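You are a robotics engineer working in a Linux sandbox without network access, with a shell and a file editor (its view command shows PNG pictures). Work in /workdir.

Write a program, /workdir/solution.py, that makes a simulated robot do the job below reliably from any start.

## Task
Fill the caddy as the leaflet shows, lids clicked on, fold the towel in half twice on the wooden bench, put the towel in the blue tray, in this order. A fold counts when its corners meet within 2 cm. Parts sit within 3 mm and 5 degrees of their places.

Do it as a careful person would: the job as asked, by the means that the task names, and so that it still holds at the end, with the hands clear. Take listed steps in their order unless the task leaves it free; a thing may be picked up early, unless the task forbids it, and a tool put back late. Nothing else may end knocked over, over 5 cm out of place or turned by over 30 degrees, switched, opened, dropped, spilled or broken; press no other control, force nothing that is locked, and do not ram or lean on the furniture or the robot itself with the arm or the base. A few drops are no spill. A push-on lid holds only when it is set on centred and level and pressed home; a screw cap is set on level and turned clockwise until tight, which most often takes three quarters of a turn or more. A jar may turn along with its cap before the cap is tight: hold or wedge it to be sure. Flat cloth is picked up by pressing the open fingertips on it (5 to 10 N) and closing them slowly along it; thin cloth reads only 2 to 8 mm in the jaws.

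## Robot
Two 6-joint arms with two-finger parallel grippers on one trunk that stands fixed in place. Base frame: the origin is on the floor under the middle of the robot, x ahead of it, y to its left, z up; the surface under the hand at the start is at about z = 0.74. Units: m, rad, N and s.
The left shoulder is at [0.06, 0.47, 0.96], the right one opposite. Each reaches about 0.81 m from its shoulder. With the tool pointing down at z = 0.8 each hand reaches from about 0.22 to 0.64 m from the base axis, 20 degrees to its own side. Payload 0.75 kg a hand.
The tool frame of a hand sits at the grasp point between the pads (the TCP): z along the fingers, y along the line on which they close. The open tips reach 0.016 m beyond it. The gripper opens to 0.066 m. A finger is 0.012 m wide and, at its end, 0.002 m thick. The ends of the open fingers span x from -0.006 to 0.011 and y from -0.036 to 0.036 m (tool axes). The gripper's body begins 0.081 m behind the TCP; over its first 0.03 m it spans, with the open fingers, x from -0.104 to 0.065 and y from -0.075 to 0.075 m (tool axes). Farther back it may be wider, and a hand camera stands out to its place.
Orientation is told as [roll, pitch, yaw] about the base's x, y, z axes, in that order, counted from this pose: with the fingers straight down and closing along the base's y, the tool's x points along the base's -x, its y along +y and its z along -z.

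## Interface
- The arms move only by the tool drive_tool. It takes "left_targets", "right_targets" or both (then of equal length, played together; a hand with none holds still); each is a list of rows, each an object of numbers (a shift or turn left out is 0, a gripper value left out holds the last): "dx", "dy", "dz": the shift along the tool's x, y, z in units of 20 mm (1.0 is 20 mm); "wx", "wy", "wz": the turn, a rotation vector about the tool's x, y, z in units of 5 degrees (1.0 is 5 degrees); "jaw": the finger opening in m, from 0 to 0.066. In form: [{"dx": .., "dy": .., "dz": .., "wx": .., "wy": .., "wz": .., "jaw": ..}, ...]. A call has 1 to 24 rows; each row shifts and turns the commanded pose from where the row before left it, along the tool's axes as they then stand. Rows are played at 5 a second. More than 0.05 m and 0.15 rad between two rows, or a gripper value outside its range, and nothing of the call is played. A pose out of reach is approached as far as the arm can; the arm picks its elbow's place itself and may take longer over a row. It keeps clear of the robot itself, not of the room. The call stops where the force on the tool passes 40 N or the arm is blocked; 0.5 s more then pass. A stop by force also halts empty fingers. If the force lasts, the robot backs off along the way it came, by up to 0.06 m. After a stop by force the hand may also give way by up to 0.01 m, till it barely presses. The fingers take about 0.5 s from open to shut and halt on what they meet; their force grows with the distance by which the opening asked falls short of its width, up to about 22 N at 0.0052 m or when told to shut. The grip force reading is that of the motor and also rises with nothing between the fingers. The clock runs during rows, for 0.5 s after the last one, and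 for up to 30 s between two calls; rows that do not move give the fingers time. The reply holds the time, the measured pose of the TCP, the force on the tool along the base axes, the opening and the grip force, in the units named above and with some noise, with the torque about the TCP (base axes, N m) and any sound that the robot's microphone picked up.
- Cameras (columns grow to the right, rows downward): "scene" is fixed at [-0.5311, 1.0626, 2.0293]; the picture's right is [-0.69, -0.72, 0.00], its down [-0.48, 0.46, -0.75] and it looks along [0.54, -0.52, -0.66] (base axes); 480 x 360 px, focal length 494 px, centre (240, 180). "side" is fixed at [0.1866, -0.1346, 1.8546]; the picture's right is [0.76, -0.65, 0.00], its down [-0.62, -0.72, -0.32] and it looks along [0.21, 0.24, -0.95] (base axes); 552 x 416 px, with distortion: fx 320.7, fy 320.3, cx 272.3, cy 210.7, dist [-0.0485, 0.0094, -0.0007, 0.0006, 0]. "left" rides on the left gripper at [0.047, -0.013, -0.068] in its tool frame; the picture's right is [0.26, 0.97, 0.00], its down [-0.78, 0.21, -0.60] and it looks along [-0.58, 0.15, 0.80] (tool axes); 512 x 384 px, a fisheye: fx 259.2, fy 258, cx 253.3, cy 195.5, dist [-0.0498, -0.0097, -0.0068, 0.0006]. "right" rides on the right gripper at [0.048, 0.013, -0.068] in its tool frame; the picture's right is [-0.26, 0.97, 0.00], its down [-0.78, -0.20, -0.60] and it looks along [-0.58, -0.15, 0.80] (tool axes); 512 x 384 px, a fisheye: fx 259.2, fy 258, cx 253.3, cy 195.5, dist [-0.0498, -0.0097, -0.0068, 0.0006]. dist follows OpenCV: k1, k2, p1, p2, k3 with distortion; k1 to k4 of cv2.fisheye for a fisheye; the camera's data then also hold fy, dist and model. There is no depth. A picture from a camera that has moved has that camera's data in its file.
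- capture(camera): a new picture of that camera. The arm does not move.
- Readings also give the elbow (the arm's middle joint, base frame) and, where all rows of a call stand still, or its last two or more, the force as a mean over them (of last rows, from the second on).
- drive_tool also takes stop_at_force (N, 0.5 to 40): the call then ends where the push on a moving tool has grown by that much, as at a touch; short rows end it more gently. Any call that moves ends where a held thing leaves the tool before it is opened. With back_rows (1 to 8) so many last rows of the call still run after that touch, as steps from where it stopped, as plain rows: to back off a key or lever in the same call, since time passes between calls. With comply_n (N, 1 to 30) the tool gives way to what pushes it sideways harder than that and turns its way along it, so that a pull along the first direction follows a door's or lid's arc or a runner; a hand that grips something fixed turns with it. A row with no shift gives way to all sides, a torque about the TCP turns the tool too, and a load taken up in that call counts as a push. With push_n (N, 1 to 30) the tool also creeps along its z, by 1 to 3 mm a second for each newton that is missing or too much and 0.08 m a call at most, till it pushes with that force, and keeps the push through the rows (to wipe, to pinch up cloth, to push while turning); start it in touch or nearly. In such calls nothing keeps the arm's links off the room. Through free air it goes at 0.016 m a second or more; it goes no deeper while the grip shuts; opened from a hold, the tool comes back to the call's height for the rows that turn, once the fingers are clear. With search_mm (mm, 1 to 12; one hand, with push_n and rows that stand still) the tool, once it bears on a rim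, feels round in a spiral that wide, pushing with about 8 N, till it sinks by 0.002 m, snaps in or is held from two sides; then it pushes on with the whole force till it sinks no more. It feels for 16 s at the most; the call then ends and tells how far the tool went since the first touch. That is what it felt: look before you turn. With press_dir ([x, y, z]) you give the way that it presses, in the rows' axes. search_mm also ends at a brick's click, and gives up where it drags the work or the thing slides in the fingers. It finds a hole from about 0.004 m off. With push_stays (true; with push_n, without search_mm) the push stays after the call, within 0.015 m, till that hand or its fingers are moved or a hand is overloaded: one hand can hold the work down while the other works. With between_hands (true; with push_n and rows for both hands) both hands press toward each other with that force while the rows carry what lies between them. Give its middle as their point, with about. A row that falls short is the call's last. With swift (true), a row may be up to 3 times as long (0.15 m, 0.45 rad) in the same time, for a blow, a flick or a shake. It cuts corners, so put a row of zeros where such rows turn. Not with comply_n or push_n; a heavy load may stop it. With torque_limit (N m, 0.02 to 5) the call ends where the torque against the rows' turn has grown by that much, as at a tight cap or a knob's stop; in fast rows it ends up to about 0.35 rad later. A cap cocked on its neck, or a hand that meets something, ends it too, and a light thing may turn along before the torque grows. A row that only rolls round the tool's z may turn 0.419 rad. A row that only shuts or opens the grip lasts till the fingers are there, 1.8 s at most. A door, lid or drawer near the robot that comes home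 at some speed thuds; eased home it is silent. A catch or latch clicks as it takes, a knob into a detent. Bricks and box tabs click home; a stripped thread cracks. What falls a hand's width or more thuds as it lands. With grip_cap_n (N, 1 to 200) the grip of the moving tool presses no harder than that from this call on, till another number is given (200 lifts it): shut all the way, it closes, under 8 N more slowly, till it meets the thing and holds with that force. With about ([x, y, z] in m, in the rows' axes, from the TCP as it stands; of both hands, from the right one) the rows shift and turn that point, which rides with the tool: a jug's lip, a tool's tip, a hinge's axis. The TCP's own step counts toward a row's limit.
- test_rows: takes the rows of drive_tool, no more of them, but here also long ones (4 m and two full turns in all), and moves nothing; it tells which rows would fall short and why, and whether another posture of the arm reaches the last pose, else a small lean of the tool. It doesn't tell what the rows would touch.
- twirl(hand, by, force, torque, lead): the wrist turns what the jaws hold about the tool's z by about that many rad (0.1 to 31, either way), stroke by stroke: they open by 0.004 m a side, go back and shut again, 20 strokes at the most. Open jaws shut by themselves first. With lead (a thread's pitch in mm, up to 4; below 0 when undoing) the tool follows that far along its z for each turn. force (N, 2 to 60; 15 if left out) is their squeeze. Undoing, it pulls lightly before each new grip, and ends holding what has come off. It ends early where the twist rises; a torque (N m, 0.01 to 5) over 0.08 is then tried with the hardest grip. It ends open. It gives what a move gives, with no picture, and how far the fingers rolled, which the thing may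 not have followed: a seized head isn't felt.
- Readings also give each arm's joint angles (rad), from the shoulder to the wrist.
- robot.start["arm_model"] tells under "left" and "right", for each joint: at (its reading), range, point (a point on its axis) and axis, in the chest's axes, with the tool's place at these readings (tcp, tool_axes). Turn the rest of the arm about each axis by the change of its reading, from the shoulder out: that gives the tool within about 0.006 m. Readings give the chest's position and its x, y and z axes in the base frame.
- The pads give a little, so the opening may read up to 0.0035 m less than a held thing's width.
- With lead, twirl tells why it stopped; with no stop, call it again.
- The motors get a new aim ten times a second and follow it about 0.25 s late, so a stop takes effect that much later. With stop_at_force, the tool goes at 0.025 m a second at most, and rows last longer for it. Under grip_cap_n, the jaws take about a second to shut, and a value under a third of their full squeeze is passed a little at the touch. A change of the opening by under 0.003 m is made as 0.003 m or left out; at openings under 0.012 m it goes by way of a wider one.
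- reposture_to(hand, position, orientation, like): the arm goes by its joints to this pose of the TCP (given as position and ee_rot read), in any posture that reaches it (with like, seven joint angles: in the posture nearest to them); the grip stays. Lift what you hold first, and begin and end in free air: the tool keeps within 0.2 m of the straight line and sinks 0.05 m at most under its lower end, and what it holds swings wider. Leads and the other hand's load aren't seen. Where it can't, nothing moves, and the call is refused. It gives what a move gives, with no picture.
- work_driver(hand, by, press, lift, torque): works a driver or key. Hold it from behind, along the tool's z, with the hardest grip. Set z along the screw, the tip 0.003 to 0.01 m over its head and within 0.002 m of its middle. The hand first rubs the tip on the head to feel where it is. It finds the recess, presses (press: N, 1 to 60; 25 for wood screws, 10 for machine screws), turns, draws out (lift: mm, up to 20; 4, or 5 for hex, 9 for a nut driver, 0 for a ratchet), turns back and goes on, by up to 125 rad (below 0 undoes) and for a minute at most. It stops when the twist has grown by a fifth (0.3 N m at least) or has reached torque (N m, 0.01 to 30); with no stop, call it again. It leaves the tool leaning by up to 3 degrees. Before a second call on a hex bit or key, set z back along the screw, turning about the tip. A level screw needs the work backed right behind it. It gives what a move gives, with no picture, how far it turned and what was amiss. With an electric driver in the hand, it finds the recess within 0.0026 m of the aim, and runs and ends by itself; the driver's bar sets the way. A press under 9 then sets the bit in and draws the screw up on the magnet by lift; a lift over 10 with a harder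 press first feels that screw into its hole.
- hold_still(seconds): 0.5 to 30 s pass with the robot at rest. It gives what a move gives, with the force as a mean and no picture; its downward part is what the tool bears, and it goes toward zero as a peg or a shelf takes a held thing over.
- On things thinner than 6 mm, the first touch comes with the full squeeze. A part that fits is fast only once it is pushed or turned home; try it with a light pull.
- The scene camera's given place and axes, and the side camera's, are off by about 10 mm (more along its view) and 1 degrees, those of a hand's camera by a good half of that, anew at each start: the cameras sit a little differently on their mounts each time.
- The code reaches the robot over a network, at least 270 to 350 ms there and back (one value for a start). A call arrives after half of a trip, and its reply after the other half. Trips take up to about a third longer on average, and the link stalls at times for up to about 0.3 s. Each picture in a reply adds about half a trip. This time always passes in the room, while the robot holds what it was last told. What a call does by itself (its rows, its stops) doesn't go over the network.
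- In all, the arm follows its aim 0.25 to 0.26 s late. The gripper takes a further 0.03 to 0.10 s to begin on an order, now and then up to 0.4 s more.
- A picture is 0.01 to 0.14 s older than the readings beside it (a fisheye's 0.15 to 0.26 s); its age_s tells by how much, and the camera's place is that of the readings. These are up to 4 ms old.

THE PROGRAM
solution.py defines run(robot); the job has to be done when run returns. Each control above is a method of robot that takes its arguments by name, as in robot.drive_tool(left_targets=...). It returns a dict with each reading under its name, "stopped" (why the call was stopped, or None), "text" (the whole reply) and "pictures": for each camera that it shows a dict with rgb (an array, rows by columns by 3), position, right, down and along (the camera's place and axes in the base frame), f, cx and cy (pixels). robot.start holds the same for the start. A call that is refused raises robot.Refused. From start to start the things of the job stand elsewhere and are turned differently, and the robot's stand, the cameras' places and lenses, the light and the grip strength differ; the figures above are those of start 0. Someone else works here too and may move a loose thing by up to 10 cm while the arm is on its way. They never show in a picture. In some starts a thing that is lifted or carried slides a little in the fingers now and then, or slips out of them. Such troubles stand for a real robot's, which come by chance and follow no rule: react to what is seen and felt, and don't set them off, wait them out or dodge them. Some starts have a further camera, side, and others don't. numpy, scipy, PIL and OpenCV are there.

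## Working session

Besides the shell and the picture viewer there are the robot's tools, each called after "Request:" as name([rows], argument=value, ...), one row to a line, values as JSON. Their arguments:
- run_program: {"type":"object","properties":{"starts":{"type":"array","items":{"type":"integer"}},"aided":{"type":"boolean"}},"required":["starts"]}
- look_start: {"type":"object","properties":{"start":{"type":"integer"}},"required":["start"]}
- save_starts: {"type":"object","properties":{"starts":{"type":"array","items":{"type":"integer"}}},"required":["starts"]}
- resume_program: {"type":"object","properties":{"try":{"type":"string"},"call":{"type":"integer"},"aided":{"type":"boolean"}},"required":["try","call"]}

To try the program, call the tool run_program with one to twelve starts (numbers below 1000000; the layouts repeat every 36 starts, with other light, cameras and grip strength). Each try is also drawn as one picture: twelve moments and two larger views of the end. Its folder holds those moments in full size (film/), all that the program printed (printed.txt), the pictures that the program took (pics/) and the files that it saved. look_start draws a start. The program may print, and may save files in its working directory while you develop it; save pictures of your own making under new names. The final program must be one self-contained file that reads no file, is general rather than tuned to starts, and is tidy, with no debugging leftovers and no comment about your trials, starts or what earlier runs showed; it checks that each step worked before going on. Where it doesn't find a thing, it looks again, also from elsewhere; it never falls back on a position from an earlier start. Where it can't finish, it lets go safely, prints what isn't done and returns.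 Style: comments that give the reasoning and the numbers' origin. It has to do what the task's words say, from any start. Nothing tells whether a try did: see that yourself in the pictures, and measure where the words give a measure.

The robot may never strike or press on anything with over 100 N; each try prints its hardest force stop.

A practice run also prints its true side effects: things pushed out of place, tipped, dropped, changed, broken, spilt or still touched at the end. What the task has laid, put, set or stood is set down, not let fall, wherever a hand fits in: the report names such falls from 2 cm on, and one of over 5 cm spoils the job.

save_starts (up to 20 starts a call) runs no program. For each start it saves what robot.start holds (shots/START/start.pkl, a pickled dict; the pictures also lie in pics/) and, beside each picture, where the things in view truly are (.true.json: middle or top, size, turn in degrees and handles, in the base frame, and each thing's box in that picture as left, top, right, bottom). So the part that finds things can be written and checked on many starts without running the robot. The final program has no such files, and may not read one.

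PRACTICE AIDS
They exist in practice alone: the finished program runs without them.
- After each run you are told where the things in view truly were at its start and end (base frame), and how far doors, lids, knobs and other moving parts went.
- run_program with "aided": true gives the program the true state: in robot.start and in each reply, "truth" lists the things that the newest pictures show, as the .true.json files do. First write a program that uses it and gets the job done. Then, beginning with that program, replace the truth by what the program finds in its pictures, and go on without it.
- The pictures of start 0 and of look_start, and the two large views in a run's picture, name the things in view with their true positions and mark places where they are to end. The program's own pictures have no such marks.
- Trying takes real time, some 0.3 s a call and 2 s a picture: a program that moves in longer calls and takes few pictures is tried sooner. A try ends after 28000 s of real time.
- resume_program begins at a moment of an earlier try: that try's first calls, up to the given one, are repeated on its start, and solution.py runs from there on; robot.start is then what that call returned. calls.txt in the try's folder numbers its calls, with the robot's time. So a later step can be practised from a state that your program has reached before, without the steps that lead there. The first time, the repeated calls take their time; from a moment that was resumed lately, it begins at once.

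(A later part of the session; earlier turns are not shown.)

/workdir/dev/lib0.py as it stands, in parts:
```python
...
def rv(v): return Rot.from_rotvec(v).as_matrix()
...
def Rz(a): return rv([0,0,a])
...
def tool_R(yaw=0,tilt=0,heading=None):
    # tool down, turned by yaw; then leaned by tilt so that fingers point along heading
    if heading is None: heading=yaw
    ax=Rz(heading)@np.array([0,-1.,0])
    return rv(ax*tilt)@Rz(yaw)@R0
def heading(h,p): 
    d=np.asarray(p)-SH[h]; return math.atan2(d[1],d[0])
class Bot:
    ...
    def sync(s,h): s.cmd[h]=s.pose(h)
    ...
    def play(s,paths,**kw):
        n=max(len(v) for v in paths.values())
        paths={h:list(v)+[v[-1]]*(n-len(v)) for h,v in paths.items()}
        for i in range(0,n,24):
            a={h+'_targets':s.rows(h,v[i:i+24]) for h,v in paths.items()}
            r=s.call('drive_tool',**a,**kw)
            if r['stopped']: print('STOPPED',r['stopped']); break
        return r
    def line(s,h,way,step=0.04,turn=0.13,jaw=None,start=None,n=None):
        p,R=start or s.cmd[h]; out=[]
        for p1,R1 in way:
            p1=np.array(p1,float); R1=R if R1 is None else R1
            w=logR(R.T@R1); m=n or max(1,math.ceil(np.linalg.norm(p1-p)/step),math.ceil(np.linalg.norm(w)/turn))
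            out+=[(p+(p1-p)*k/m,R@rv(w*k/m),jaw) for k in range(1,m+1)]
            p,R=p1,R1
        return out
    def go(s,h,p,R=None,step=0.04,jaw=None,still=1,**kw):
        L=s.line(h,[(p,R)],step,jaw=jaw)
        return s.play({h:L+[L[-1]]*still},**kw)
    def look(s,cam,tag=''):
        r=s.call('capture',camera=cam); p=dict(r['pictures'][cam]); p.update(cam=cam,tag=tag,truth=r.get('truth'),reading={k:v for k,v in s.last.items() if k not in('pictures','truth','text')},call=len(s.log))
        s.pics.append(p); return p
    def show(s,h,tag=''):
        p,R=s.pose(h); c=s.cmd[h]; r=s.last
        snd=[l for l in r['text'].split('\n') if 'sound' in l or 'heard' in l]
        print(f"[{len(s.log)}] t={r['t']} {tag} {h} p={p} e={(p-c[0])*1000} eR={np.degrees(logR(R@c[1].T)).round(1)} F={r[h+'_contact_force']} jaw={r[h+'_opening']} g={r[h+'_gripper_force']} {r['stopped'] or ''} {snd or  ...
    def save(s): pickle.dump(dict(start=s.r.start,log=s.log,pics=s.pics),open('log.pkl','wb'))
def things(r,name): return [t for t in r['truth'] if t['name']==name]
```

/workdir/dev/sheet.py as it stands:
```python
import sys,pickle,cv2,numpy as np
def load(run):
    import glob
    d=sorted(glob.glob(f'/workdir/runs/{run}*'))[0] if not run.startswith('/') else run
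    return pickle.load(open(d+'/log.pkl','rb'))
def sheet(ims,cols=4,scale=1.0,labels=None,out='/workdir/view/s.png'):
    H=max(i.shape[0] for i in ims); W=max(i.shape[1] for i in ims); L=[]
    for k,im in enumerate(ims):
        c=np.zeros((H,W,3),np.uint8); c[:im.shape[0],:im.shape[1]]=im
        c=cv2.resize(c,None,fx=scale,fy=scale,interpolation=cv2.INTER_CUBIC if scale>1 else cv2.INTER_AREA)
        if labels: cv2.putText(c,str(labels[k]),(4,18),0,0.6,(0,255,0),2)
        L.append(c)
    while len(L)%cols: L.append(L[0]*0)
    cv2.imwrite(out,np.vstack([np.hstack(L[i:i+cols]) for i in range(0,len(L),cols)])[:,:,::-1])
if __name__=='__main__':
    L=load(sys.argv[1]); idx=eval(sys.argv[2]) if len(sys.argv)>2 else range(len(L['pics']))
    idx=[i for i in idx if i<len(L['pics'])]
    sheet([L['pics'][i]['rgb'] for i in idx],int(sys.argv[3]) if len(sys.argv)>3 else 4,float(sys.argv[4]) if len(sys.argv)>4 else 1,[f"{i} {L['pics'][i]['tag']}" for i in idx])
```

View /workdir/view/s.png

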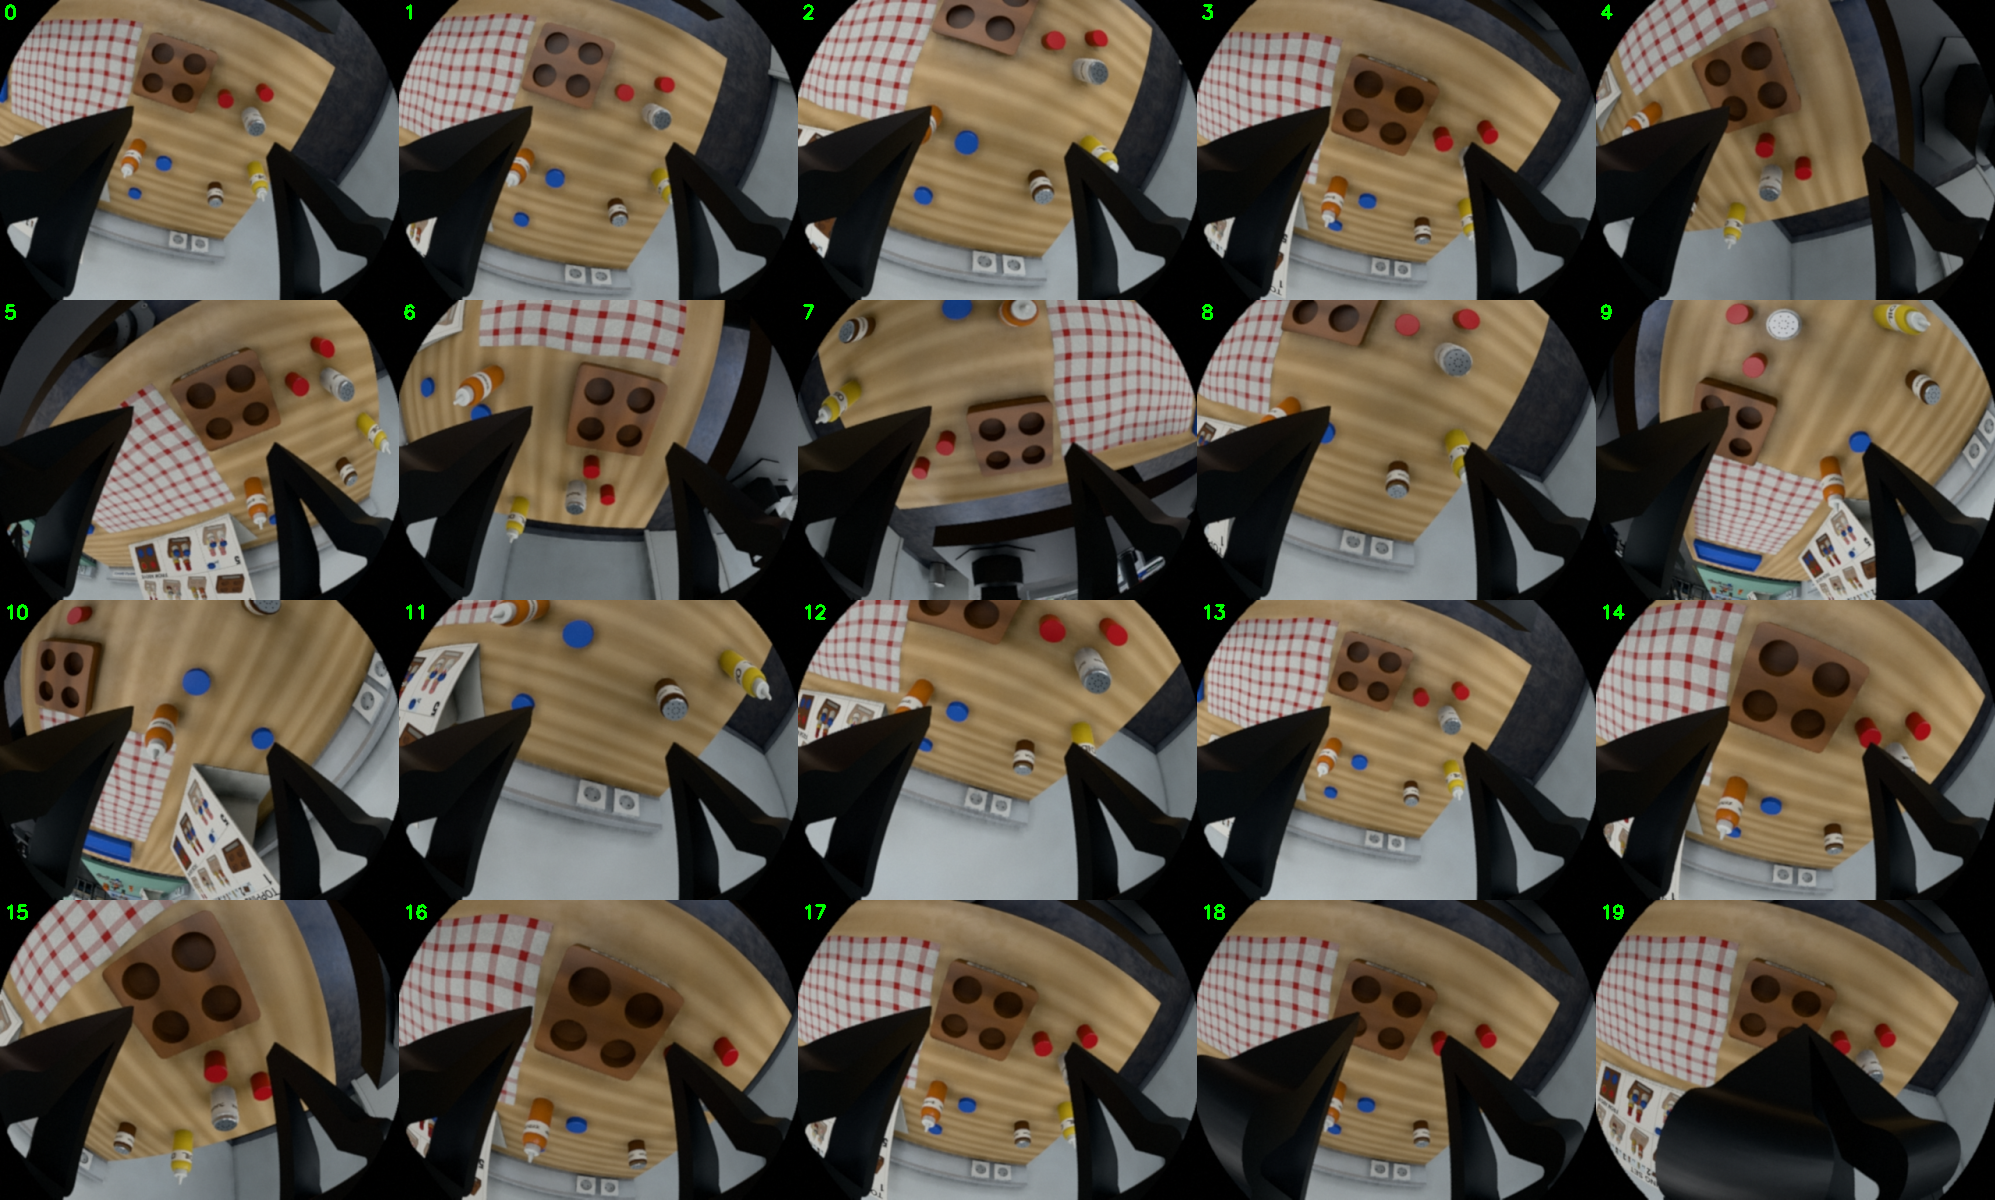

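```bash
cd /workdir; cat >> dev/lib0.py <<'E'
import os,sys
def startno(): return int(os.getcwd().split('start')[-1].split('_')[0])
def quiet():
    sys.stdout=open('out.txt','w',buffering=1)
E
cat > solution.py <<'E'
import sys; sys.path.insert(0,'/workdir/dev')
from lib0 import *
D=math.radians
def geom(b,robot):
    h='left'
    def at(n,k=0): return np.array(things(robot.start,n)[k]['centre'])
    def side(c,back,z,tilt,hd=None):
        hd=heading(h,c) if hd is None else hd
        p=np.array([c[0]-back*math.cos(hd),c[1]-back*math.sin(hd),z])
        R=tool_R(hd,D(tilt))
        q=b.cmd[h][0].copy(); q[2]=0.97
        b.play({h:b.line(h,[(q,None),((p[0],p[1],0.97),R),(p,R),(p,R),(p,R)])}); b.show(h); b.look(h)
    side(at('syrup bottle'),0.04,0.85,40)
    side(at('syrup bottle'),0.0,0.895,15)
    side(at('cocoa shaker'),0.03,0.82,45)
    side(at('cocoa shaker'),0.0,0.84,20)
    side(at('shaker lid',1),0.02,0.79,30)
    side(at('sugar shaker'),0.0,0.84,0)
    side(at('bottle lid',0),0.0,0.81,0)
    side(at('topping caddy'),0.03,0.82,0)
    side(at('topping caddy'),0.08,0.82,15)
    b.go('left',(0.3,0.5,1.0),tool_R())
    h='right'
    b.go(h,(0.5,0.0,0.97),tool_R(0,D(20),D(50)),still=2); b.look(h)
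    b.go(h,(0.55,0.03,0.92),tool_R(0,D(45),D(40)),still=2); b.look(h); b.show(h)
def pinch(b,robot,variant):
    h='right'; tw=things(robot.start,'towel')[0]; C=np.array(tw['own_corners'])
    c=C[np.argmin(C[:,0]+C[:,1])]
    yaw,op,off={1:(0,0.05,(0.02,0.035)),2:(90,0.05,(0.035,0.02)),3:(0,0.04,(0.02,0.005))}[variant]
    R=tool_R(D(yaw)); p=c+[off[0],off[1],0]
    b.go(h,(p[0],p[1],0.86),R,jaw=op,still=2); b.show(h); b.look(h)
    b.go(h,(p[0],p[1],0.775),R,still=2); b.show(h); b.look(h)
    r=b.play({h:[b.cmd[h]]*14},push_n=7); b.show(h,'push'); print(r['text']); b.look(h)
    b.sync(h)
    r=b.play({h:[(*b.cmd[h],op*(1-k/12)) for k in range(1,13)]+[(*b.cmd[h],0)]*2},push_n=7); b.show(h,'close'); b.look(h); print(things(b.pics[-1],'towel'))
    b.sync(h)
    b.go(h,b.cmd[h][0]+[0,0,0.05],step=0.015); b.show(h,'lift'); b.look(h); b.look('side'); print(things(b.pics[-1],'towel'))
    b.go(h,b.cmd[h][0]+[0.05,0.05,0.06],step=0.015); b.show(h,'lift'); b.look(h); b.look('side');b.look('scene'); print(things(b.pics[-1],'towel'))
def run(robot):
    b=Bot(robot); quiet(); n=startno()
    try:
        if n==0: geom(b,robot)
        else: pinch(b,robot,n//36)
    finally: b.save()
E
```

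```text
(no output)
```

Request:
run_program(starts=[0,38,74,110], aided=true)

```text
start 0: the program ran to its end; ended at 44 s after 23 calls; force stops 0; side effects: none; picture: runs/006_start0/film.png
truly, at the start (base frame, m): topping caddy middle [0.378, 0.372, 0.755], turned -93.0 degrees; syrup bottle middle [0.579, 0.334, 0.799], turned -173.0 degrees; oil bottle middle [0.547, 0.628, 0.799], turned -78.0 degrees; sugar shaker middle [0.42, 0.554, 0.772], turned -99.0 degrees; cocoa shaker middle [0.645, 0.557, 0.772], turned 7.0 degrees; bottle lid middle [0.398, 0.484, 0.757], turned -155.0 degrees; bottle lid middle [0.356, 0.554, 0.757], turned 43.0 degrees; shaker lid middle [0.754, 0.345, 0.747], turned -170.0 degrees; shaker lid middle [0.609, 0.406, 0.747], turned -11.0 degrees; towel middle [0.452, 0.054, 0.741], its own corners [[0.286, -0.179, 0.741], [0.604, -0.183, 0.741], [0.611, 0.279, 0.741], [0.294, 0.282, 0.743]], 100% lying open; wooden bench top [0.56, 0.05, 0.74], turned -90.0 degrees; blue tray top [0.415, -0.315, 0.745], turned -90.0 degrees; blue tray middle [0.415, -0.315, 0.755], turned -90.0 degrees
truly, at the end (base frame, m): topping caddy middle [0.378, 0.372, 0.755], turned -93.0 degrees; syrup bottle middle [0.579, 0.334, 0.799], turned -173.0 degrees; oil bottle middle [0.547, 0.628, 0.799], turned -78.0 degrees; sugar shaker middle [0.42, 0.554, 0.772], turned -99.0 degrees; cocoa shaker middle [0.645, 0.557, 0.772], turned 7.0 degrees; bottle lid middle [0.398, 0.484, 0.757], turned -155.0 degrees; bottle lid middle [0.356, 0.554, 0.757], turned 43.0 degrees; shaker lid middle [0.754, 0.345, 0.747], turned -170.0 degrees; shaker lid middle [0.609, 0.406, 0.747], turned -11.0 degrees; towel middle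 [0.452, 0.054, 0.741], its own corners [[0.286, -0.179, 0.741], [0.604, -0.183, 0.741], [0.611, 0.279, 0.741], [0.294, 0.282, 0.743]], 100% lying open; wooden bench top [0.56, 0.05, 0.74], turned -90.0 degrees; blue tray top [0.415, -0.315, 0.745], turned -90.0 degrees; topping set leaflet middle [0.769, 0.044, 0.873], turned -84.0 degrees; blue tray middle [0.415, -0.315, 0.755], turned -90.0 degrees

start 38: the program ran to its end; ended at 27 s after 15 calls; force stops 0; side effects: tea towel is still touched; picture: runs/006_start38/film.png
truly, at the start (base frame, m): topping caddy middle [0.423, 0.366, 0.755], turned -88.0 degrees; syrup bottle middle [0.606, 0.498, 0.799], turned -50.0 degrees; oil bottle middle [0.54, 0.392, 0.799], turned 175.0 degrees; sugar shaker middle [0.693, 0.428, 0.772], turned 12.0 degrees; cocoa shaker middle [0.63, 0.382, 0.772], turned 100.0 degrees; bottle lid middle [0.324, 0.53, 0.757], turned -134.0 degrees; bottle lid middle [0.424, 0.567, 0.757], turned 80.0 degrees; shaker lid middle [0.526, 0.541, 0.747], turned 5.0 degrees; shaker lid middle [0.57, 0.312, 0.747], turned -76.0 degrees; towel middle [0.452, 0.054, 0.741], its own corners [[0.286, -0.179, 0.741], [0.604, -0.183, 0.741], [0.611, 0.279, 0.741], [0.294, 0.282, 0.743]], 100% lying open; wooden bench top [0.56, 0.05, 0.74], turned -90.0 degrees; blue tray top [0.415, -0.315, 0.745], turned -90.0 degrees; blue tray middle [0.415, -0.315, 0.755], turned -90.0 degrees
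truly, at the end (base frame, m): topping caddy middle [0.423, 0.366, 0.755], turned -88.0 degrees; syrup bottle middle [0.606, 0.498, 0.799], turned -50.0 degrees; oil bottle middle [0.54, 0.392, 0.799], turned 175.0 degrees; sugar shaker middle [0.693, 0.428, 0.772], turned 12.0 degrees; cocoa shaker middle [0.63, 0.382, 0.772], turned 100.0 degrees; bottle lid middle [0.324, 0.53, 0.757], turned -134.0 degrees; bottle lid middle [0.424, 0.567, 0.757], turned 80.0 degrees; shaker lid middle [0.526, 0.541, 0.747], turned 5.0 degrees; shaker lid middle [0.57, 0.312, 0.747], turned -76.0 degrees; towel middle [0.446, 0.042, 0.75], its own corners [[0.331, -0.108, 0.83], [0.589, -0.197, 0.741], [0.596, 0.264, 0.741], [0.279, 0.258, 0.743]], 92% lying open; wooden bench top [0.56, 0.05, 0.74], turned -90.0 degrees; blue tray top [0.415, -0.315, 0.745], turned -90.0 degrees; blue tray middle [0.415, -0.315, 0.755], turned -90.0 degrees; topping set leaflet middle [0.761, 0.103, 0.873], turned -96.0 degrees

start 74: the program ran to its end; ended at 22 s after 15 calls; force stops 0; side effects: tea towel is still touched; picture: runs/006_start74/film.png
truly, at the start (base frame, m): topping caddy middle [0.423, 0.366, 0.755], turned -88.0 degrees; syrup bottle middle [0.606, 0.498, 0.799], turned -50.0 degrees; oil bottle middle [0.54, 0.392, 0.799], turned 175.0 degrees; sugar shaker middle [0.693, 0.428, 0.772], turned 12.0 degrees; cocoa shaker middle [0.63, 0.382, 0.772], turned 100.0 degrees; bottle lid middle [0.324, 0.53, 0.757], turned -134.0 degrees; bottle lid middle [0.424, 0.567, 0.757], turned 80.0 degrees; shaker lid middle [0.526, 0.541, 0.747], turned 5.0 degrees; shaker lid middle [0.57, 0.312, 0.747], turned -76.0 degrees; towel middle [0.452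, 0.054, 0.741], its own corners [[0.286, -0.179, 0.741], [0.604, -0.183, 0.741], [0.611, 0.279, 0.741], [0.294, 0.282, 0.743]], 100% lying open; wooden bench top [0.56, 0.05, 0.74], turned -90.0 degrees; blue tray top [0.415, -0.315, 0.745], turned -90.0 degrees; blue tray middle [0.415, -0.315, 0.755], turned -90.0 degrees; topping set leaflet middle [0.761, 0.103, 0.873], turned -96.0 degrees
truly, at the end (base frame, m): topping caddy middle [0.423, 0.366, 0.755], turned -88.0 degrees; syrup bottle middle [0.606, 0.498, 0.799], turned -50.0 degrees; oil bottle middle [0.54, 0.392, 0.799], turned 175.0 degrees; sugar shaker middle [0.693, 0.428, 0.772], turned 12.0 degrees; cocoa shaker middle [0.63, 0.382, 0.772], turned 100.0 degrees; bottle lid middle [0.324, 0.53, 0.757], turned -134.0 degrees; bottle lid middle [0.424, 0.567, 0.757], turned 80.0 degrees; shaker lid middle [0.526, 0.541, 0.747], turned 5.0 degrees; shaker lid middle [0.57, 0.312, 0.747], turned -76.0 degrees; towel middle [0.441, 0.044, 0.752], its own corners [[0.358, -0.131, 0.815], [0.567, -0.206, 0.741], [0.605, 0.254, 0.741], [0.288, 0.271, 0.743]], 90% lying open; wooden bench top [0.56, 0.05, 0.74], turned -90.0 degrees; blue tray top [0.415, -0.315, 0.745], turned -90.0 degrees; blue tray middle [0.415, -0.315, 0.755], turned -90.0 degrees; topping set leaflet middle [0.761, 0.103, 0.873], turned -96.0 degrees

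start 110: the program ran to its end; ended at 20 s after 15 calls; force stops 0; side effects: none; picture: runs/006_start110/film.png
truly, at the start (base frame, m): topping caddy middle [0.423, 0.366, 0.755], turned -88.0 degrees; syrup bottle middle [0.606, 0.498, 0.799], turned -50.0 degrees; oil bottle middle [0.54, 0.392, 0.799], turned 175.0 degrees; sugar shaker middle [0.693, 0.428, 0.772], turned 12.0 degrees; cocoa shaker middle [0.63, 0.382, 0.772], turned 100.0 degrees; bottle lid middle [0.324, 0.53, 0.757], turned -134.0 degrees; bottle lid middle [0.424, 0.567, 0.757], turned 80.0 degrees; shaker lid middle [0.526, 0.541, 0.747], turned 5.0 degrees; shaker lid middle [0.57, 0.312, 0.747], turned -76.0 degrees; towel middle [0.452, 0.054, 0.741], its own corners [[0.286, -0.179, 0.741], [0.604, -0.183, 0.741], [0.611, 0.279, 0.741], [0.294, 0.282, 0.743]], 100% lying open; wooden bench top [0.56, 0.05, 0.74], turned -90.0 degrees; blue tray top [0.415, -0.315, 0.745], turned -90.0 degrees; blue tray middle [0.415, -0.315, 0.755], turned -90.0 degrees; topping set leaflet middle [0.761, 0.103, 0.873], turned -96.0 degrees
truly, at the end (base frame, m): topping caddy middle [0.423, 0.366, 0.755], turned -88.0 degrees; syrup bottle middle [0.606, 0.498, 0.799], turned -50.0 degrees; oil bottle middle [0.54, 0.392, 0.799], turned 175.0 degrees; sugar shaker middle [0.693, 0.428, 0.772], turned 12.0 degrees; cocoa shaker middle [0.63, 0.382, 0.772], turned 100.0 degrees; bottle lid middle [0.324, 0.53, 0.757], turned -134.0 degrees; bottle lid middle [0.424, 0.567, 0.757], turned 80.0 degrees; shaker lid middle [0.526, 0.541, 0.747], turned 5.0 degrees; shaker lid middle [0.57, 0.312, 0.747], turned -76.0 degrees; towel middle [0.449, 0.047, 0.741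], its own corners [[0.287, -0.187, 0.741], [0.604, -0.187, 0.741], [0.605, 0.275, 0.741], [0.287, 0.271, 0.743]], 100% lying open; wooden bench top [0.56, 0.05, 0.74], turned -90.0 degrees; blue tray top [0.415, -0.315, 0.745], turned -90.0 degrees; blue tray middle [0.415, -0.315, 0.755], turned -90.0 degrees
```

```bash
cd /workdir; for s in 0 38 74 110; do echo == $s; grep -v -e '^left_' -e '^chest' -e elbow -e angles runs/006_start$s/out.txt | cut -c1-420; done; python3 dev/sheet.py 006_start0 'range(11)' 4 1
```

```text
== 0
[1] t=3.1  left p=[0.5422 0.3442 0.8553] e=[1.8936 0.0606 5.3   ] eR=[-0.  -0.1  0.2] F=[1.9, -0.4, 4.1] jaw=0.0661 g=0.0  
[3] t=6.7  left p=[0.5804 0.3337 0.8985] e=[ 1.4 -0.3  3.5] eR=[-0.1 -0.4 -0.1] F=[2.7, -0.6, 2.7] jaw=0.0661 g=0.0  
[5] t=10.9  left p=[0.6162 0.5538 0.8245] e=[0.8736 1.213  4.5   ] eR=[-0.2 -0.1  0.4] F=[1.5, 1.3, 3.3] jaw=0.0661 g=0.2  
[7] t=15.1  left p=[0.6459 0.556  0.8412] e=[ 0.9 -1.   1.2] eR=[-0.3  0.2  0.2] F=[-0.4, 0.4, 2.2] jaw=0.0661 g=0.0  
[9] t=19.4  left p=[0.5919 0.4094 0.7927] e=[2.7655 1.0842 2.7   ] eR=[-0.1 -0.   0.3] F=[0.3, -0.1, 2.3] jaw=0.0661 g=0.0  
[11] t=24.2  left p=[0.4218 0.5526 0.8419] e=[ 1.8 -1.4  1.9] eR=[-0.4 -0.4  0.4] F=[1.4, -0.1, 2.8] jaw=0.0661 g=0.0  
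[13] t=27.9  left p=[0.4013 0.4838 0.8149] e=[ 3.3 -0.2  4.9] eR=[-0.4 -0.4  0.3] F=[1.5, 0.8, 3.2] jaw=0.0661 g=0.0  
[15] t=32.0  left p=[0.3517 0.3808 0.8244] e=[ 2.3695 -0.0352  4.4   ] eR=[-0.2 -0.7  0.1] F=[1.0, 0.4, 3.5] jaw=0.0661 g=0.0  
[17] t=36.0  left p=[0.3048 0.3945 0.8222] e=[ 3.2519 -1.0607  2.2   ] eR=[-0.3 -0.5  0.2] F=[0.6, 0.0, 3.9] jaw=0.0661 g=0.1  
[23] t=43.5  right p=[0.5261 0.0274 0.9059] e=[-23.9  -2.6 -14.1] eR=[-2.4  2.7 -0.4] F=[12.5, 13.1, -1.6] jaw=0.0661 g=0.0  
== 38
[1] t=2.2  right p=[ 0.3042 -0.1439  0.8572] e=[-1.8  0.1 -2.8] eR=[-0.2  0.4  0.1] F=[4.3, 7.3, -2.4] jaw=0.05 g=0.0  
[3] t=4.7  right p=[ 0.3077 -0.1397  0.7817] e=[1.7 4.3 6.7] eR=[ 0.9 -0.4 -0.1] F=[0.4, 1.1, 1.9] jaw=0.05 g=0.2  
[5] t=9.0 push right p=[ 0.3089 -0.1382  0.7569] e=[  2.9   5.8 -18.1] eR=[ 1.3 -0.6 -0.2] F=[-0.3, -1.0, 8.6] jaw=0.0497 g=0.1  
t: 9.0
right_position: [0.3089, -0.1382, 0.7569]
right_ee_rot: [0.023, -0.01, -0.003]
right_contact_force: [-0.3, -1.0, 8.6]
right_mean force: [-0.04, -0.66, 6.75]
right_ft_torque: [0.26, 0.0, -0.04]
right_opening: 0.0497
right_gripper_force: 0.1
right joints allow a turn about the tool's z of: [2.094, -3.84]
[7] t=18.7 close right p=[ 0.3089 -0.1362  0.7568] e=[ 0.   2.  -0.1] eR=[ 0.4 -0.2  0.1] F=[-0.1, 0.4, 10.2] jaw=0.0032 g=5.9  
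[{'name': 'towel', 'centre': [0.447, 0.045, 0.741], 'corners': [[0.288, -0.16, 0.741], [0.6, -0.189, 0.741], [0.6, 0.272, 0.741], [0.283, 0.265, 0.743]], 'top_z': 0.757, 'own_corners': [[0.288, -0.16, 0.741], [0.6, -0.189, 0.741], [0.6, 0.272, 0.741], [0.283, 0.265, 0.743]], 'lies_open': 1.0}]
[9] t=21.3 lift right p=[ 0.3029 -0.1434  0.791 ] e=[ -6.   -7.2 -15.8] eR=[-1.8  1.4  0.1] F=[2.4, 1.4, -5.0] jaw=0.0027 g=4.9  
[{'name': 'towel', 'centre': [0.441, 0.038, 0.744], 'corners': [[0.28, -0.156, 0.762], [0.589, -0.197, 0.741], [0.596, 0.265, 0.741], [0.279, 0.258, 0.743]], 'top_z': 0.792, 'own_corners': [[0.28, -0.156, 0.762], [0.589, -0.197, 0.741], [0.596, 0.265, 0.741], [0.279, 0.258, 0.743]], 'lies_open': 0.99}]
[12] t=25.1 lift right p=[ 0.3515 -0.0897  0.857 ] e=[-7.4 -3.5 -9.8] eR=[-1.3  1.   0.1] F=[-5.9, -7.5, 0.8] jaw=0.0027 g=5.4  
[{'name': 'towel', 'centre': [0.446, 0.042, 0.75], 'corners': [[0.331, -0.108, 0.83], [0.589, -0.197, 0.741], [0.596, 0.264, 0.741], [0.279, 0.258, 0.743]], 'top_z': 0.857, 'own_corners': [[0.331, -0.108, 0.83], [0.589, -0.197, 0.741], [0.596, 0.264, 0.741], [0.279, 0.258, 0.743]], 'lies_open': 0.92}]
== 74
[1] t=3.7  right p=[ 0.3196 -0.1571  0.8564] e=[-1.4  1.9 -3.6] eR=[-0.1  0.3  0. ] F=[4.8, 5.2, -3.3] jaw=0.05 g=0.1  
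[3] t=6.0  right p=[ 0.3225 -0.1546  0.7821] e=[1.5 4.4 7.1] eR=[ 0.7 -0.5  0. ] F=[0.6, 0.7, 2.8] jaw=0.05 g=0.2  
[5] t=10.1 push right p=[ 0.3232 -0.1538  0.7568] e=[  2.2   5.2 -18.2] eR=[ 0.9 -0.7  0. ] F=[-0.4, 0.1, 8.2] jaw=0.05 g=0.1  
t: 10.1
right_position: [0.3232, -0.1538, 0.7568]
right_ee_rot: [-0.012, -0.016, 1.571]
right_contact_force: [-0.4, 0.1, 8.2]
right_mean force: [-0.42, 0.04, 6.96]
right_ft_torque: [0.02, -0.04, -0.03]
right_opening: 0.05
right_gripper_force: 0.1
right joints allow a turn about the tool's z of: [3.665, -2.269]
[7] t=15.0 close right p=[ 0.3253 -0.1531  0.7569] e=[2.1 0.7 0.1] eR=[ 0.5 -0.3 -0.1] F=[0.1, 0.3, 12.7] jaw=0.0023 g=33.0  
[{'name': 'towel', 'centre': [0.444, 0.05, 0.741], 'corners': [[0.582, -0.193, 0.741], [0.611, 0.267, 0.741], [0.294, 0.281, 0.743], [0.301, -0.177, 0.741]], 'top_z': 0.755, 'own_corners': [[0.301, -0.177, 0.741], [0.582, -0.193, 0.741], [0.611, 0.267, 0.741], [0.294, 0.281, 0.743]], 'lies_open': 1.0}]
[9] t=17.3 lift right p=[ 0.3184 -0.1607  0.7895] e=[ -6.9  -7.6 -17.4] eR=[-1.9  1.6  0. ] F=[0.5, 0.4, -5.0] jaw=0.0023 g=32.4  
[{'name': 'towel', 'centre': [0.436, 0.038, 0.744], 'corners': [[0.569, -0.207, 0.741], [0.605, 0.254, 0.741], [0.288, 0.27, 0.743], [0.304, -0.185, 0.749]], 'top_z': 0.789, 'own_corners': [[0.304, -0.185, 0.749], [0.569, -0.207, 0.741], [0.605, 0.254, 0.741], [0.288, 0.27, 0.743]], 'lies_open': 0.97}]
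[12] t=20.6 lift right p=[ 0.3696 -0.1063  0.8566] e=[ -5.7  -3.2 -10.3] eR=[-1.   0.9  0. ] F=[-7.1, -7.1, -0.4] jaw=0.0023 g=33.0  
[{'name': 'towel', 'centre': [0.441, 0.044, 0.752], 'corners': [[0.567, -0.206, 0.741], [0.605, 0.254, 0.741], [0.288, 0.271, 0.743], [0.358, -0.131, 0.815]], 'top_z': 0.856, 'own_corners': [[0.358, -0.131, 0.815], [0.567, -0.206, 0.741], [0.605, 0.254, 0.741], [0.288, 0.271, 0.743]], 'lies_open': 0.9}]
== 110
[1] t=2.4  right p=[ 0.3031 -0.1719  0.8582] e=[-2.9  2.1 -1.8] eR=[ 0.   0.2 -0.2] F=[4.7, 6.3, -2.9] jaw=0.0399 g=0.0  
[3] t=4.8  right p=[ 0.3085 -0.1688  0.7818] e=[2.5 5.2 6.8] eR=[ 1.1 -0.7  0. ] F=[0.4, 2.3, 4.6] jaw=0.0399 g=0.1  
[5] t=8.9 push right p=[ 0.3097 -0.1678  0.7569] e=[  3.7   6.2 -18.1] eR=[ 1.3 -0.8 -0.1] F=[-1.6, -0.6, 7.5] jaw=0.0399 g=0.1  
t: 8.9
right_position: [0.3097, -0.1678, 0.7569]
right_ee_rot: [0.023, -0.014, -0.002]
right_contact_force: [-1.6, -0.6, 7.5]
right_mean force: [-0.97, -0.41, 6.87]
right_ft_torque: [0.21, -0.04, -0.01]
right_opening: 0.0399
right_gripper_force: 0.1
right joints allow a turn about the tool's z of: [2.094, -3.84]
STOPPED stopped in row 10 (right hand): the held thing left the tool; the commanded pose is now the measured one
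[7] t=12.6 close right p=[ 0.3099 -0.1665  0.7569] e=[0.2 1.3 0. ] eR=[ 0.3 -0.   0.2] F=[-0.1, 0.2, 1.8] jaw=0.0057 g=1.7 stopped in row 10 (right hand): the held thing left the tool; the commanded pose is now the measured one 
[{'name': 'towel', 'centre': [0.449, 0.048, 0.741], 'corners': [[0.289, -0.187, 0.741], [0.605, -0.187, 0.741], [0.604, 0.275, 0.741], [0.287, 0.271, 0.743]], 'top_z': 0.743, 'own_corners': [[0.289, -0.187, 0.741], [0.605, -0.187, 0.741], [0.604, 0.275, 0.741], [0.287, 0.271, 0.743]], 'lies_open': 1.0}]
[9] t=15.1 lift right p=[ 0.3062 -0.1699  0.8003] e=[-3.7 -3.4 -6.6] eR=[-0.9  0.8 -0. ] F=[0.0, 0.6, -4.7] jaw=0.0065 g=0.1  
[{'name': 'towel', 'centre': [0.449, 0.047, 0.741], 'corners': [[0.287, -0.187, 0.741], [0.604, -0.187, 0.741], [0.605, 0.275, 0.741], [0.287, 0.271, 0.743]], 'top_z': 0.743, 'own_corners': [[0.287, -0.187, 0.741], [0.604, -0.187, 0.741], [0.605, 0.275, 0.741], [0.287, 0.271, 0.743]], 'lies_open': 1.0}]
[12] t=18.5 lift right p=[ 0.3559 -0.1169  0.8673] e=[-4.  -0.4  0.4] eR=[-0.   0.2 -0.1] F=[-6.8, -6.8, 0.9] jaw=0.0065 g=0.0  
[{'name': 'towel', 'centre': [0.449, 0.047, 0.741], 'corners': [[0.287, -0.187, 0.741], [0.604, -0.187, 0.741], [0.605, 0.275, 0.741], [0.287, 0.271, 0.743]], 'top_z': 0.743, 'own_corners': [[0.287, -0.187, 0.741], [0.604, -0.187, 0.741], [0.605, 0.275, 0.741], [0.287, 0.271, 0.743]], 'lies_open': 1.0}]
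```

View /workdir/view/s.png

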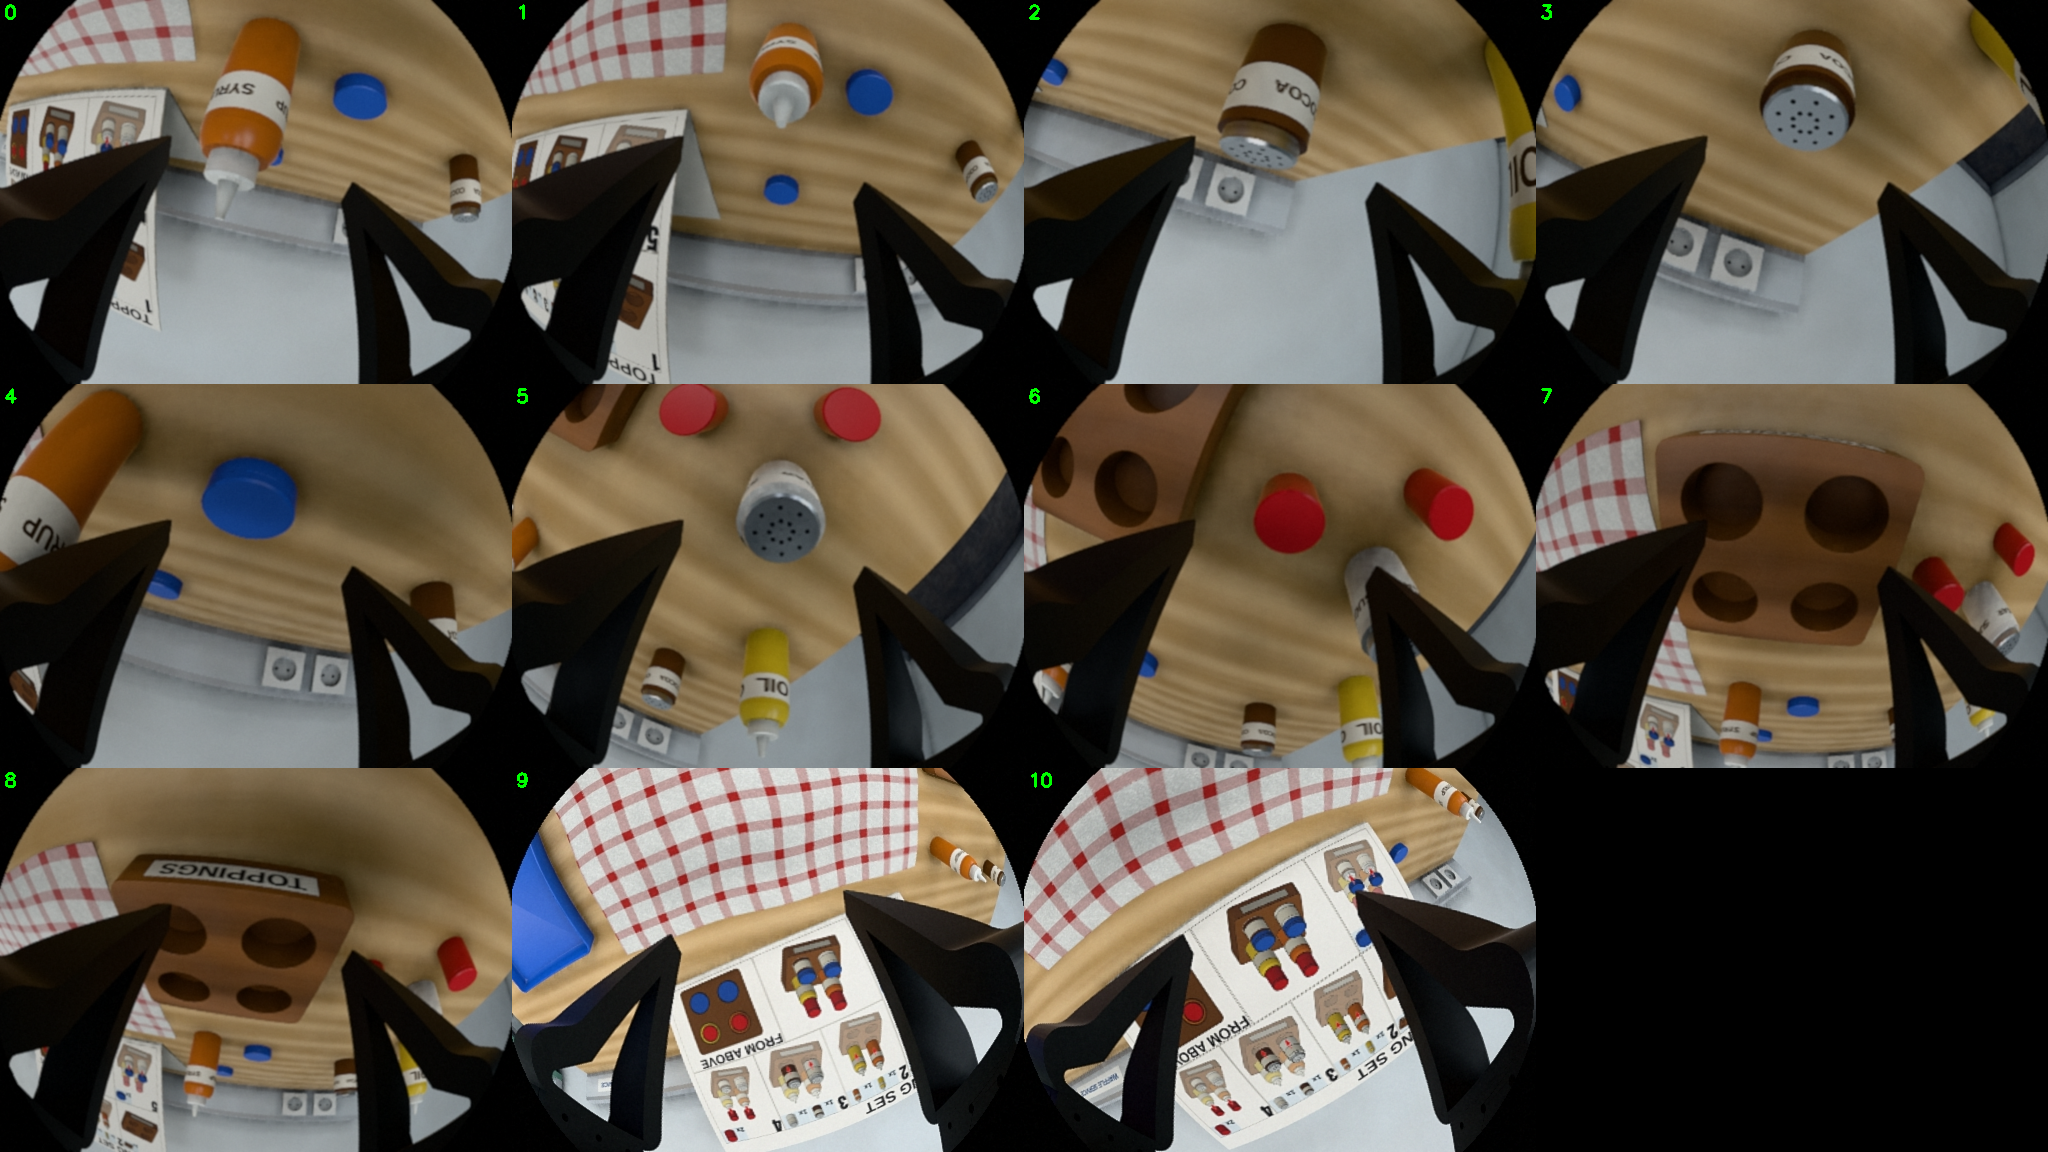

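```bash
cd /workdir; cat > dev/t1.py <<'E'
from sheet import *
ims=[];lab=[]
for s in (38,74):
    L=load(f'006_start{s}')
    for i in (2,3,4,6,7,8):
        ims.append(L['pics'][i]['rgb']); lab.append(f'{s} {i}')
sheet(ims,4,0.85,lab)
E
python3 dev/t1.py
```

```text
(no output)
```

View /workdir/view/s.png

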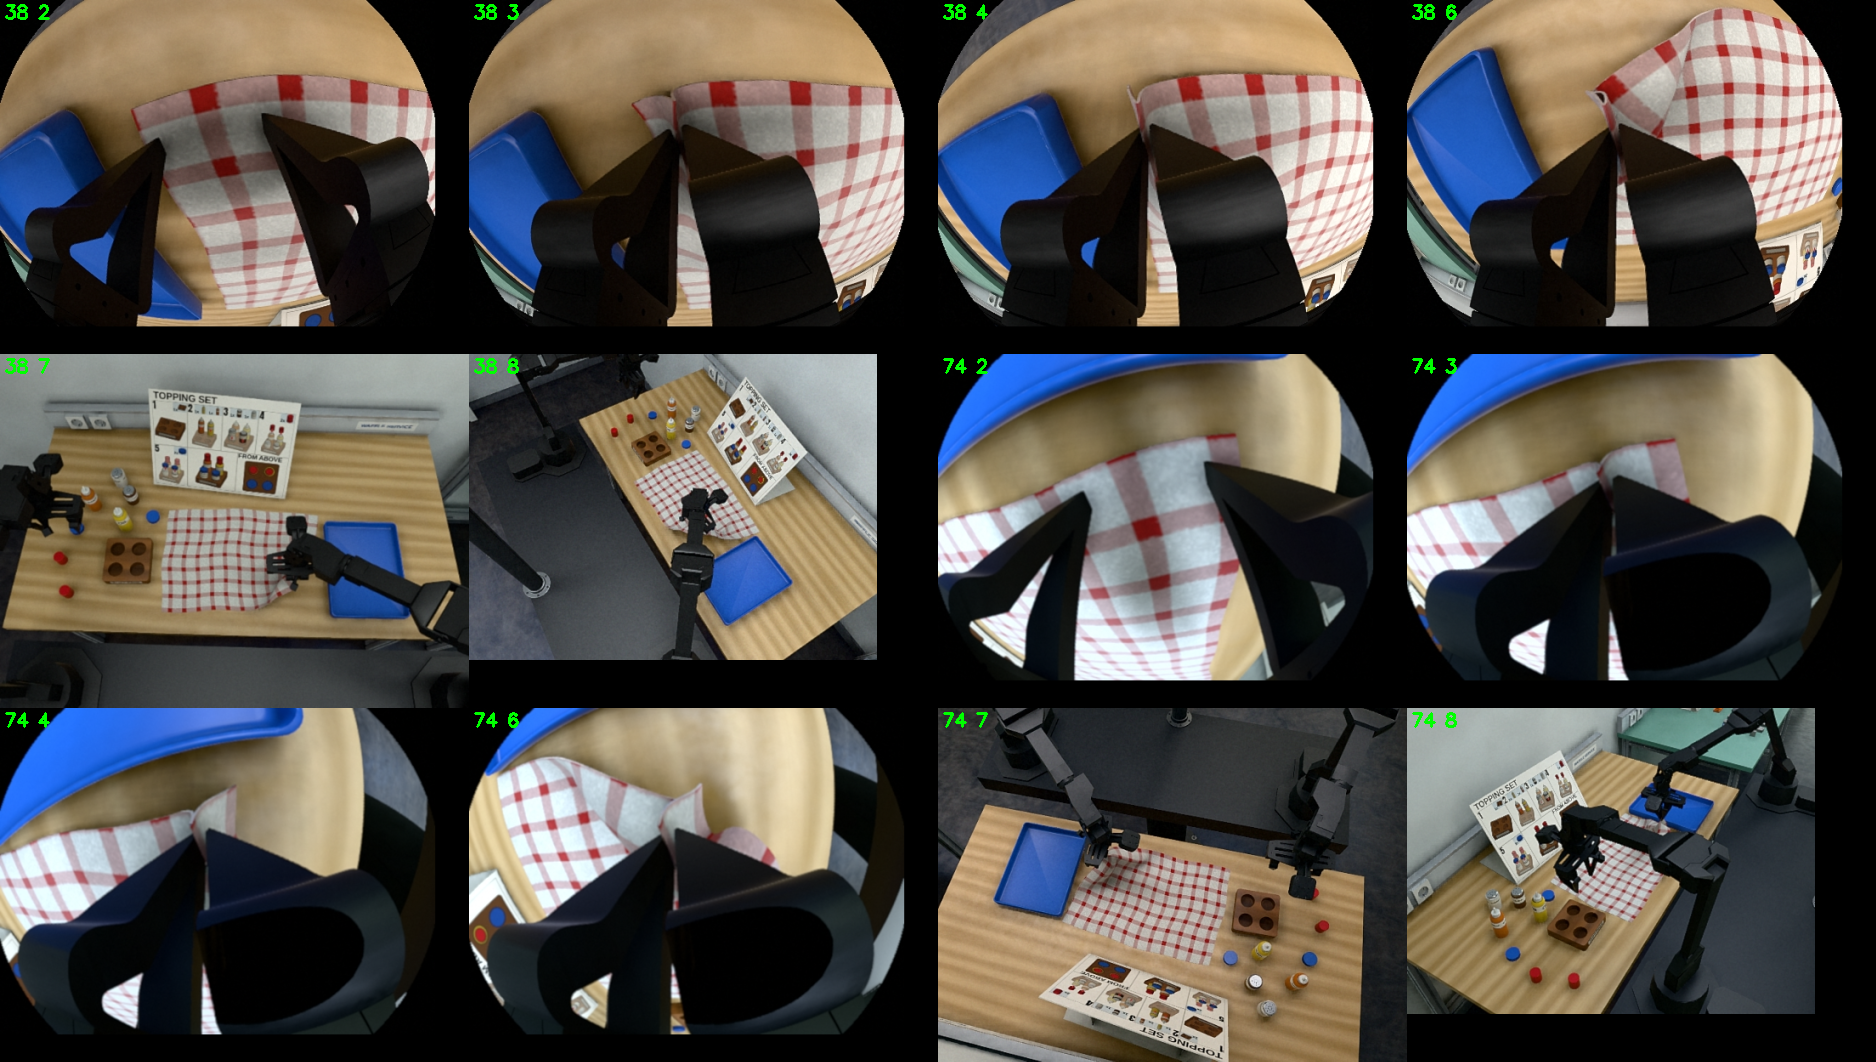

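```bash
cd /workdir; cat > dev/cam.py <<'E'
import numpy as np, cv2, math
from lib0 import *
class Cam:
    def __init__(s,pic,R=None,p=None):
        s.pic=pic; s.rgb=pic['rgb']
        if R is None:
            R=np.array([pic['right'],pic['down'],pic['along']]).T
            u,_,vt=np.linalg.svd(R); R=u@vt
        s.R=R; s.p=np.array(pic['position']) if p is None else p
        s.f=np.array([pic['f'],pic.get('fy',pic['f'])]); s.c=np.array([pic['cx'],pic['cy']]); s.k=pic.get('dist'); s.model=pic.get('model')
    def moved(s,x): return Cam(s.pic,rv(x[3:6])@s.R,s.p+x[:3])
    def proj(s,P):
        Q=(np.asarray(P)-s.p)@s.R
        if s.model=='fisheye':
            r=np.hypot(Q[...,0],Q[...,1])+1e-12; t=np.arctan2(r,Q[...,2]); t2=np.minimum(t,1.35)**2; k=s.k
            d=t*(1+t2*(k[0]+t2*(k[1]+t2*(k[2]+t2*k[3]))))
            return Q[...,:2]*(d/r)[...,None]*s.f+s.c
        u=Q[...,:2]/Q[...,2:]
        if s.model=='radial':
            k=s.k; r2=(u**2).sum(-1,keepdims=True); x,y=u[...,:1],u[...,1:]
            u=u*(1+k[0]*r2+k[1]*r2**2)+np.concatenate([2*k[2]*x*y+k[3]*(r2+2*x*x),k[2]*(r2+2*y*y)+2*k[3]*x*y],-1)
        return u*s.f+s.c
    def ray(s,uv):
        u=(np.asarray(uv,float)-s.c)/s.f
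        if s.model=='fisheye':
            d=np.linalg.norm(u,axis=-1)+1e-12; t=d.copy(); k=s.k
            for _ in range(12):
                t2=np.minimum(t,1.35)**2; t=d/(1+t2*(k[0]+t2*(k[1]+t2*(k[2]+t2*k[3]))))
            q=np.concatenate([u*(np.sin(t)/d)[...,None],np.cos(t)[...,None]],-1)
        else:
            v=u.copy()
            if s.model=='radial':
                for _ in range(8):
                    r2=(v**2).sum(-1,keepdims=True); v=u/(1+s.k[0]*r2+s.k[1]*r2**2)
            q=np.concatenate([v,np.ones_like(v[...,:1])],-1); q/=np.linalg.norm(q,axis=-1,keepdims=True)
        return q@s.R.T
    def hit(s,uv,z):
        d=s.ray(uv); return s.p+d*((z-s.p[2])/d[...,2])[...,None]
def circle(c,r,z,n=48):
    a=np.linspace(0,2*np.pi,n,endpoint=False); return np.c_[c[0]+r*np.cos(a),c[1]+r*np.sin(a),np.full(n,z)]
def draw(im,cam,P,S,col=(0,255,0),closed=True):
    uv=(cam.proj(P)+0.5)*S-0.5
    cv2.polylines(im,[np.round(np.clip(uv,-5000,5000)*16).astype(np.int32)],closed,col,1,cv2.LINE_AA,4)
def overlay(cam,truth,S=2):
    im=cv2.resize(cam.rgb,None,fx=S,fy=S,interpolation=cv2.INTER_CUBIC)
    for t in truth:
        n=t['name']
        if n=='topping caddy':
            c=np.array(t['centre']); R=Rz(math.radians(t['yaw']))
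            sq=np.array([[1,1],[1,-1],[-1,-1],[-1,1],[1,1]])*0.066
            P=np.vstack([np.linspace(sq[i],sq[i+1],10) for i in range(4)]); P=np.c_[P,np.full(len(P),0.015)]@R.T+c
            draw(im,cam,P,S)
            for a in(-1,1):
                for b in (-1,1): draw(im,cam,circle(c+R@[a*0.03,b*0.03,0],0.021,0.77),S)
        elif 'bottle' in n or 'shaker' in n:
            for z in t['foot_top_z']: draw(im,cam,circle(t['centre'],t['size'][0]/2 if z<0.85 else 0.002,z),S)
        elif n=='towel':
            for c in t['corners']: draw(im,cam,circle(c,0.002,c[2]),S)
    return im
E
cat > dev/t2.py <<'E'
from sheet import *
from cam import *
ims=[];lab=[]
for s,i in ((0,3),(0,7),(0,10),(1,3),(1,7),(1,10),(2,3),(2,7),(3,3)):
    L=load(f'005_start{s}'); p=L['pics'][i]
    ims.append(overlay(Cam(p),p['truth'],2)); lab.append(f'{s} {i}')
sheet(ims,3,0.64,lab)
E
python3 dev/t2.py
```

```text
(no output)
```

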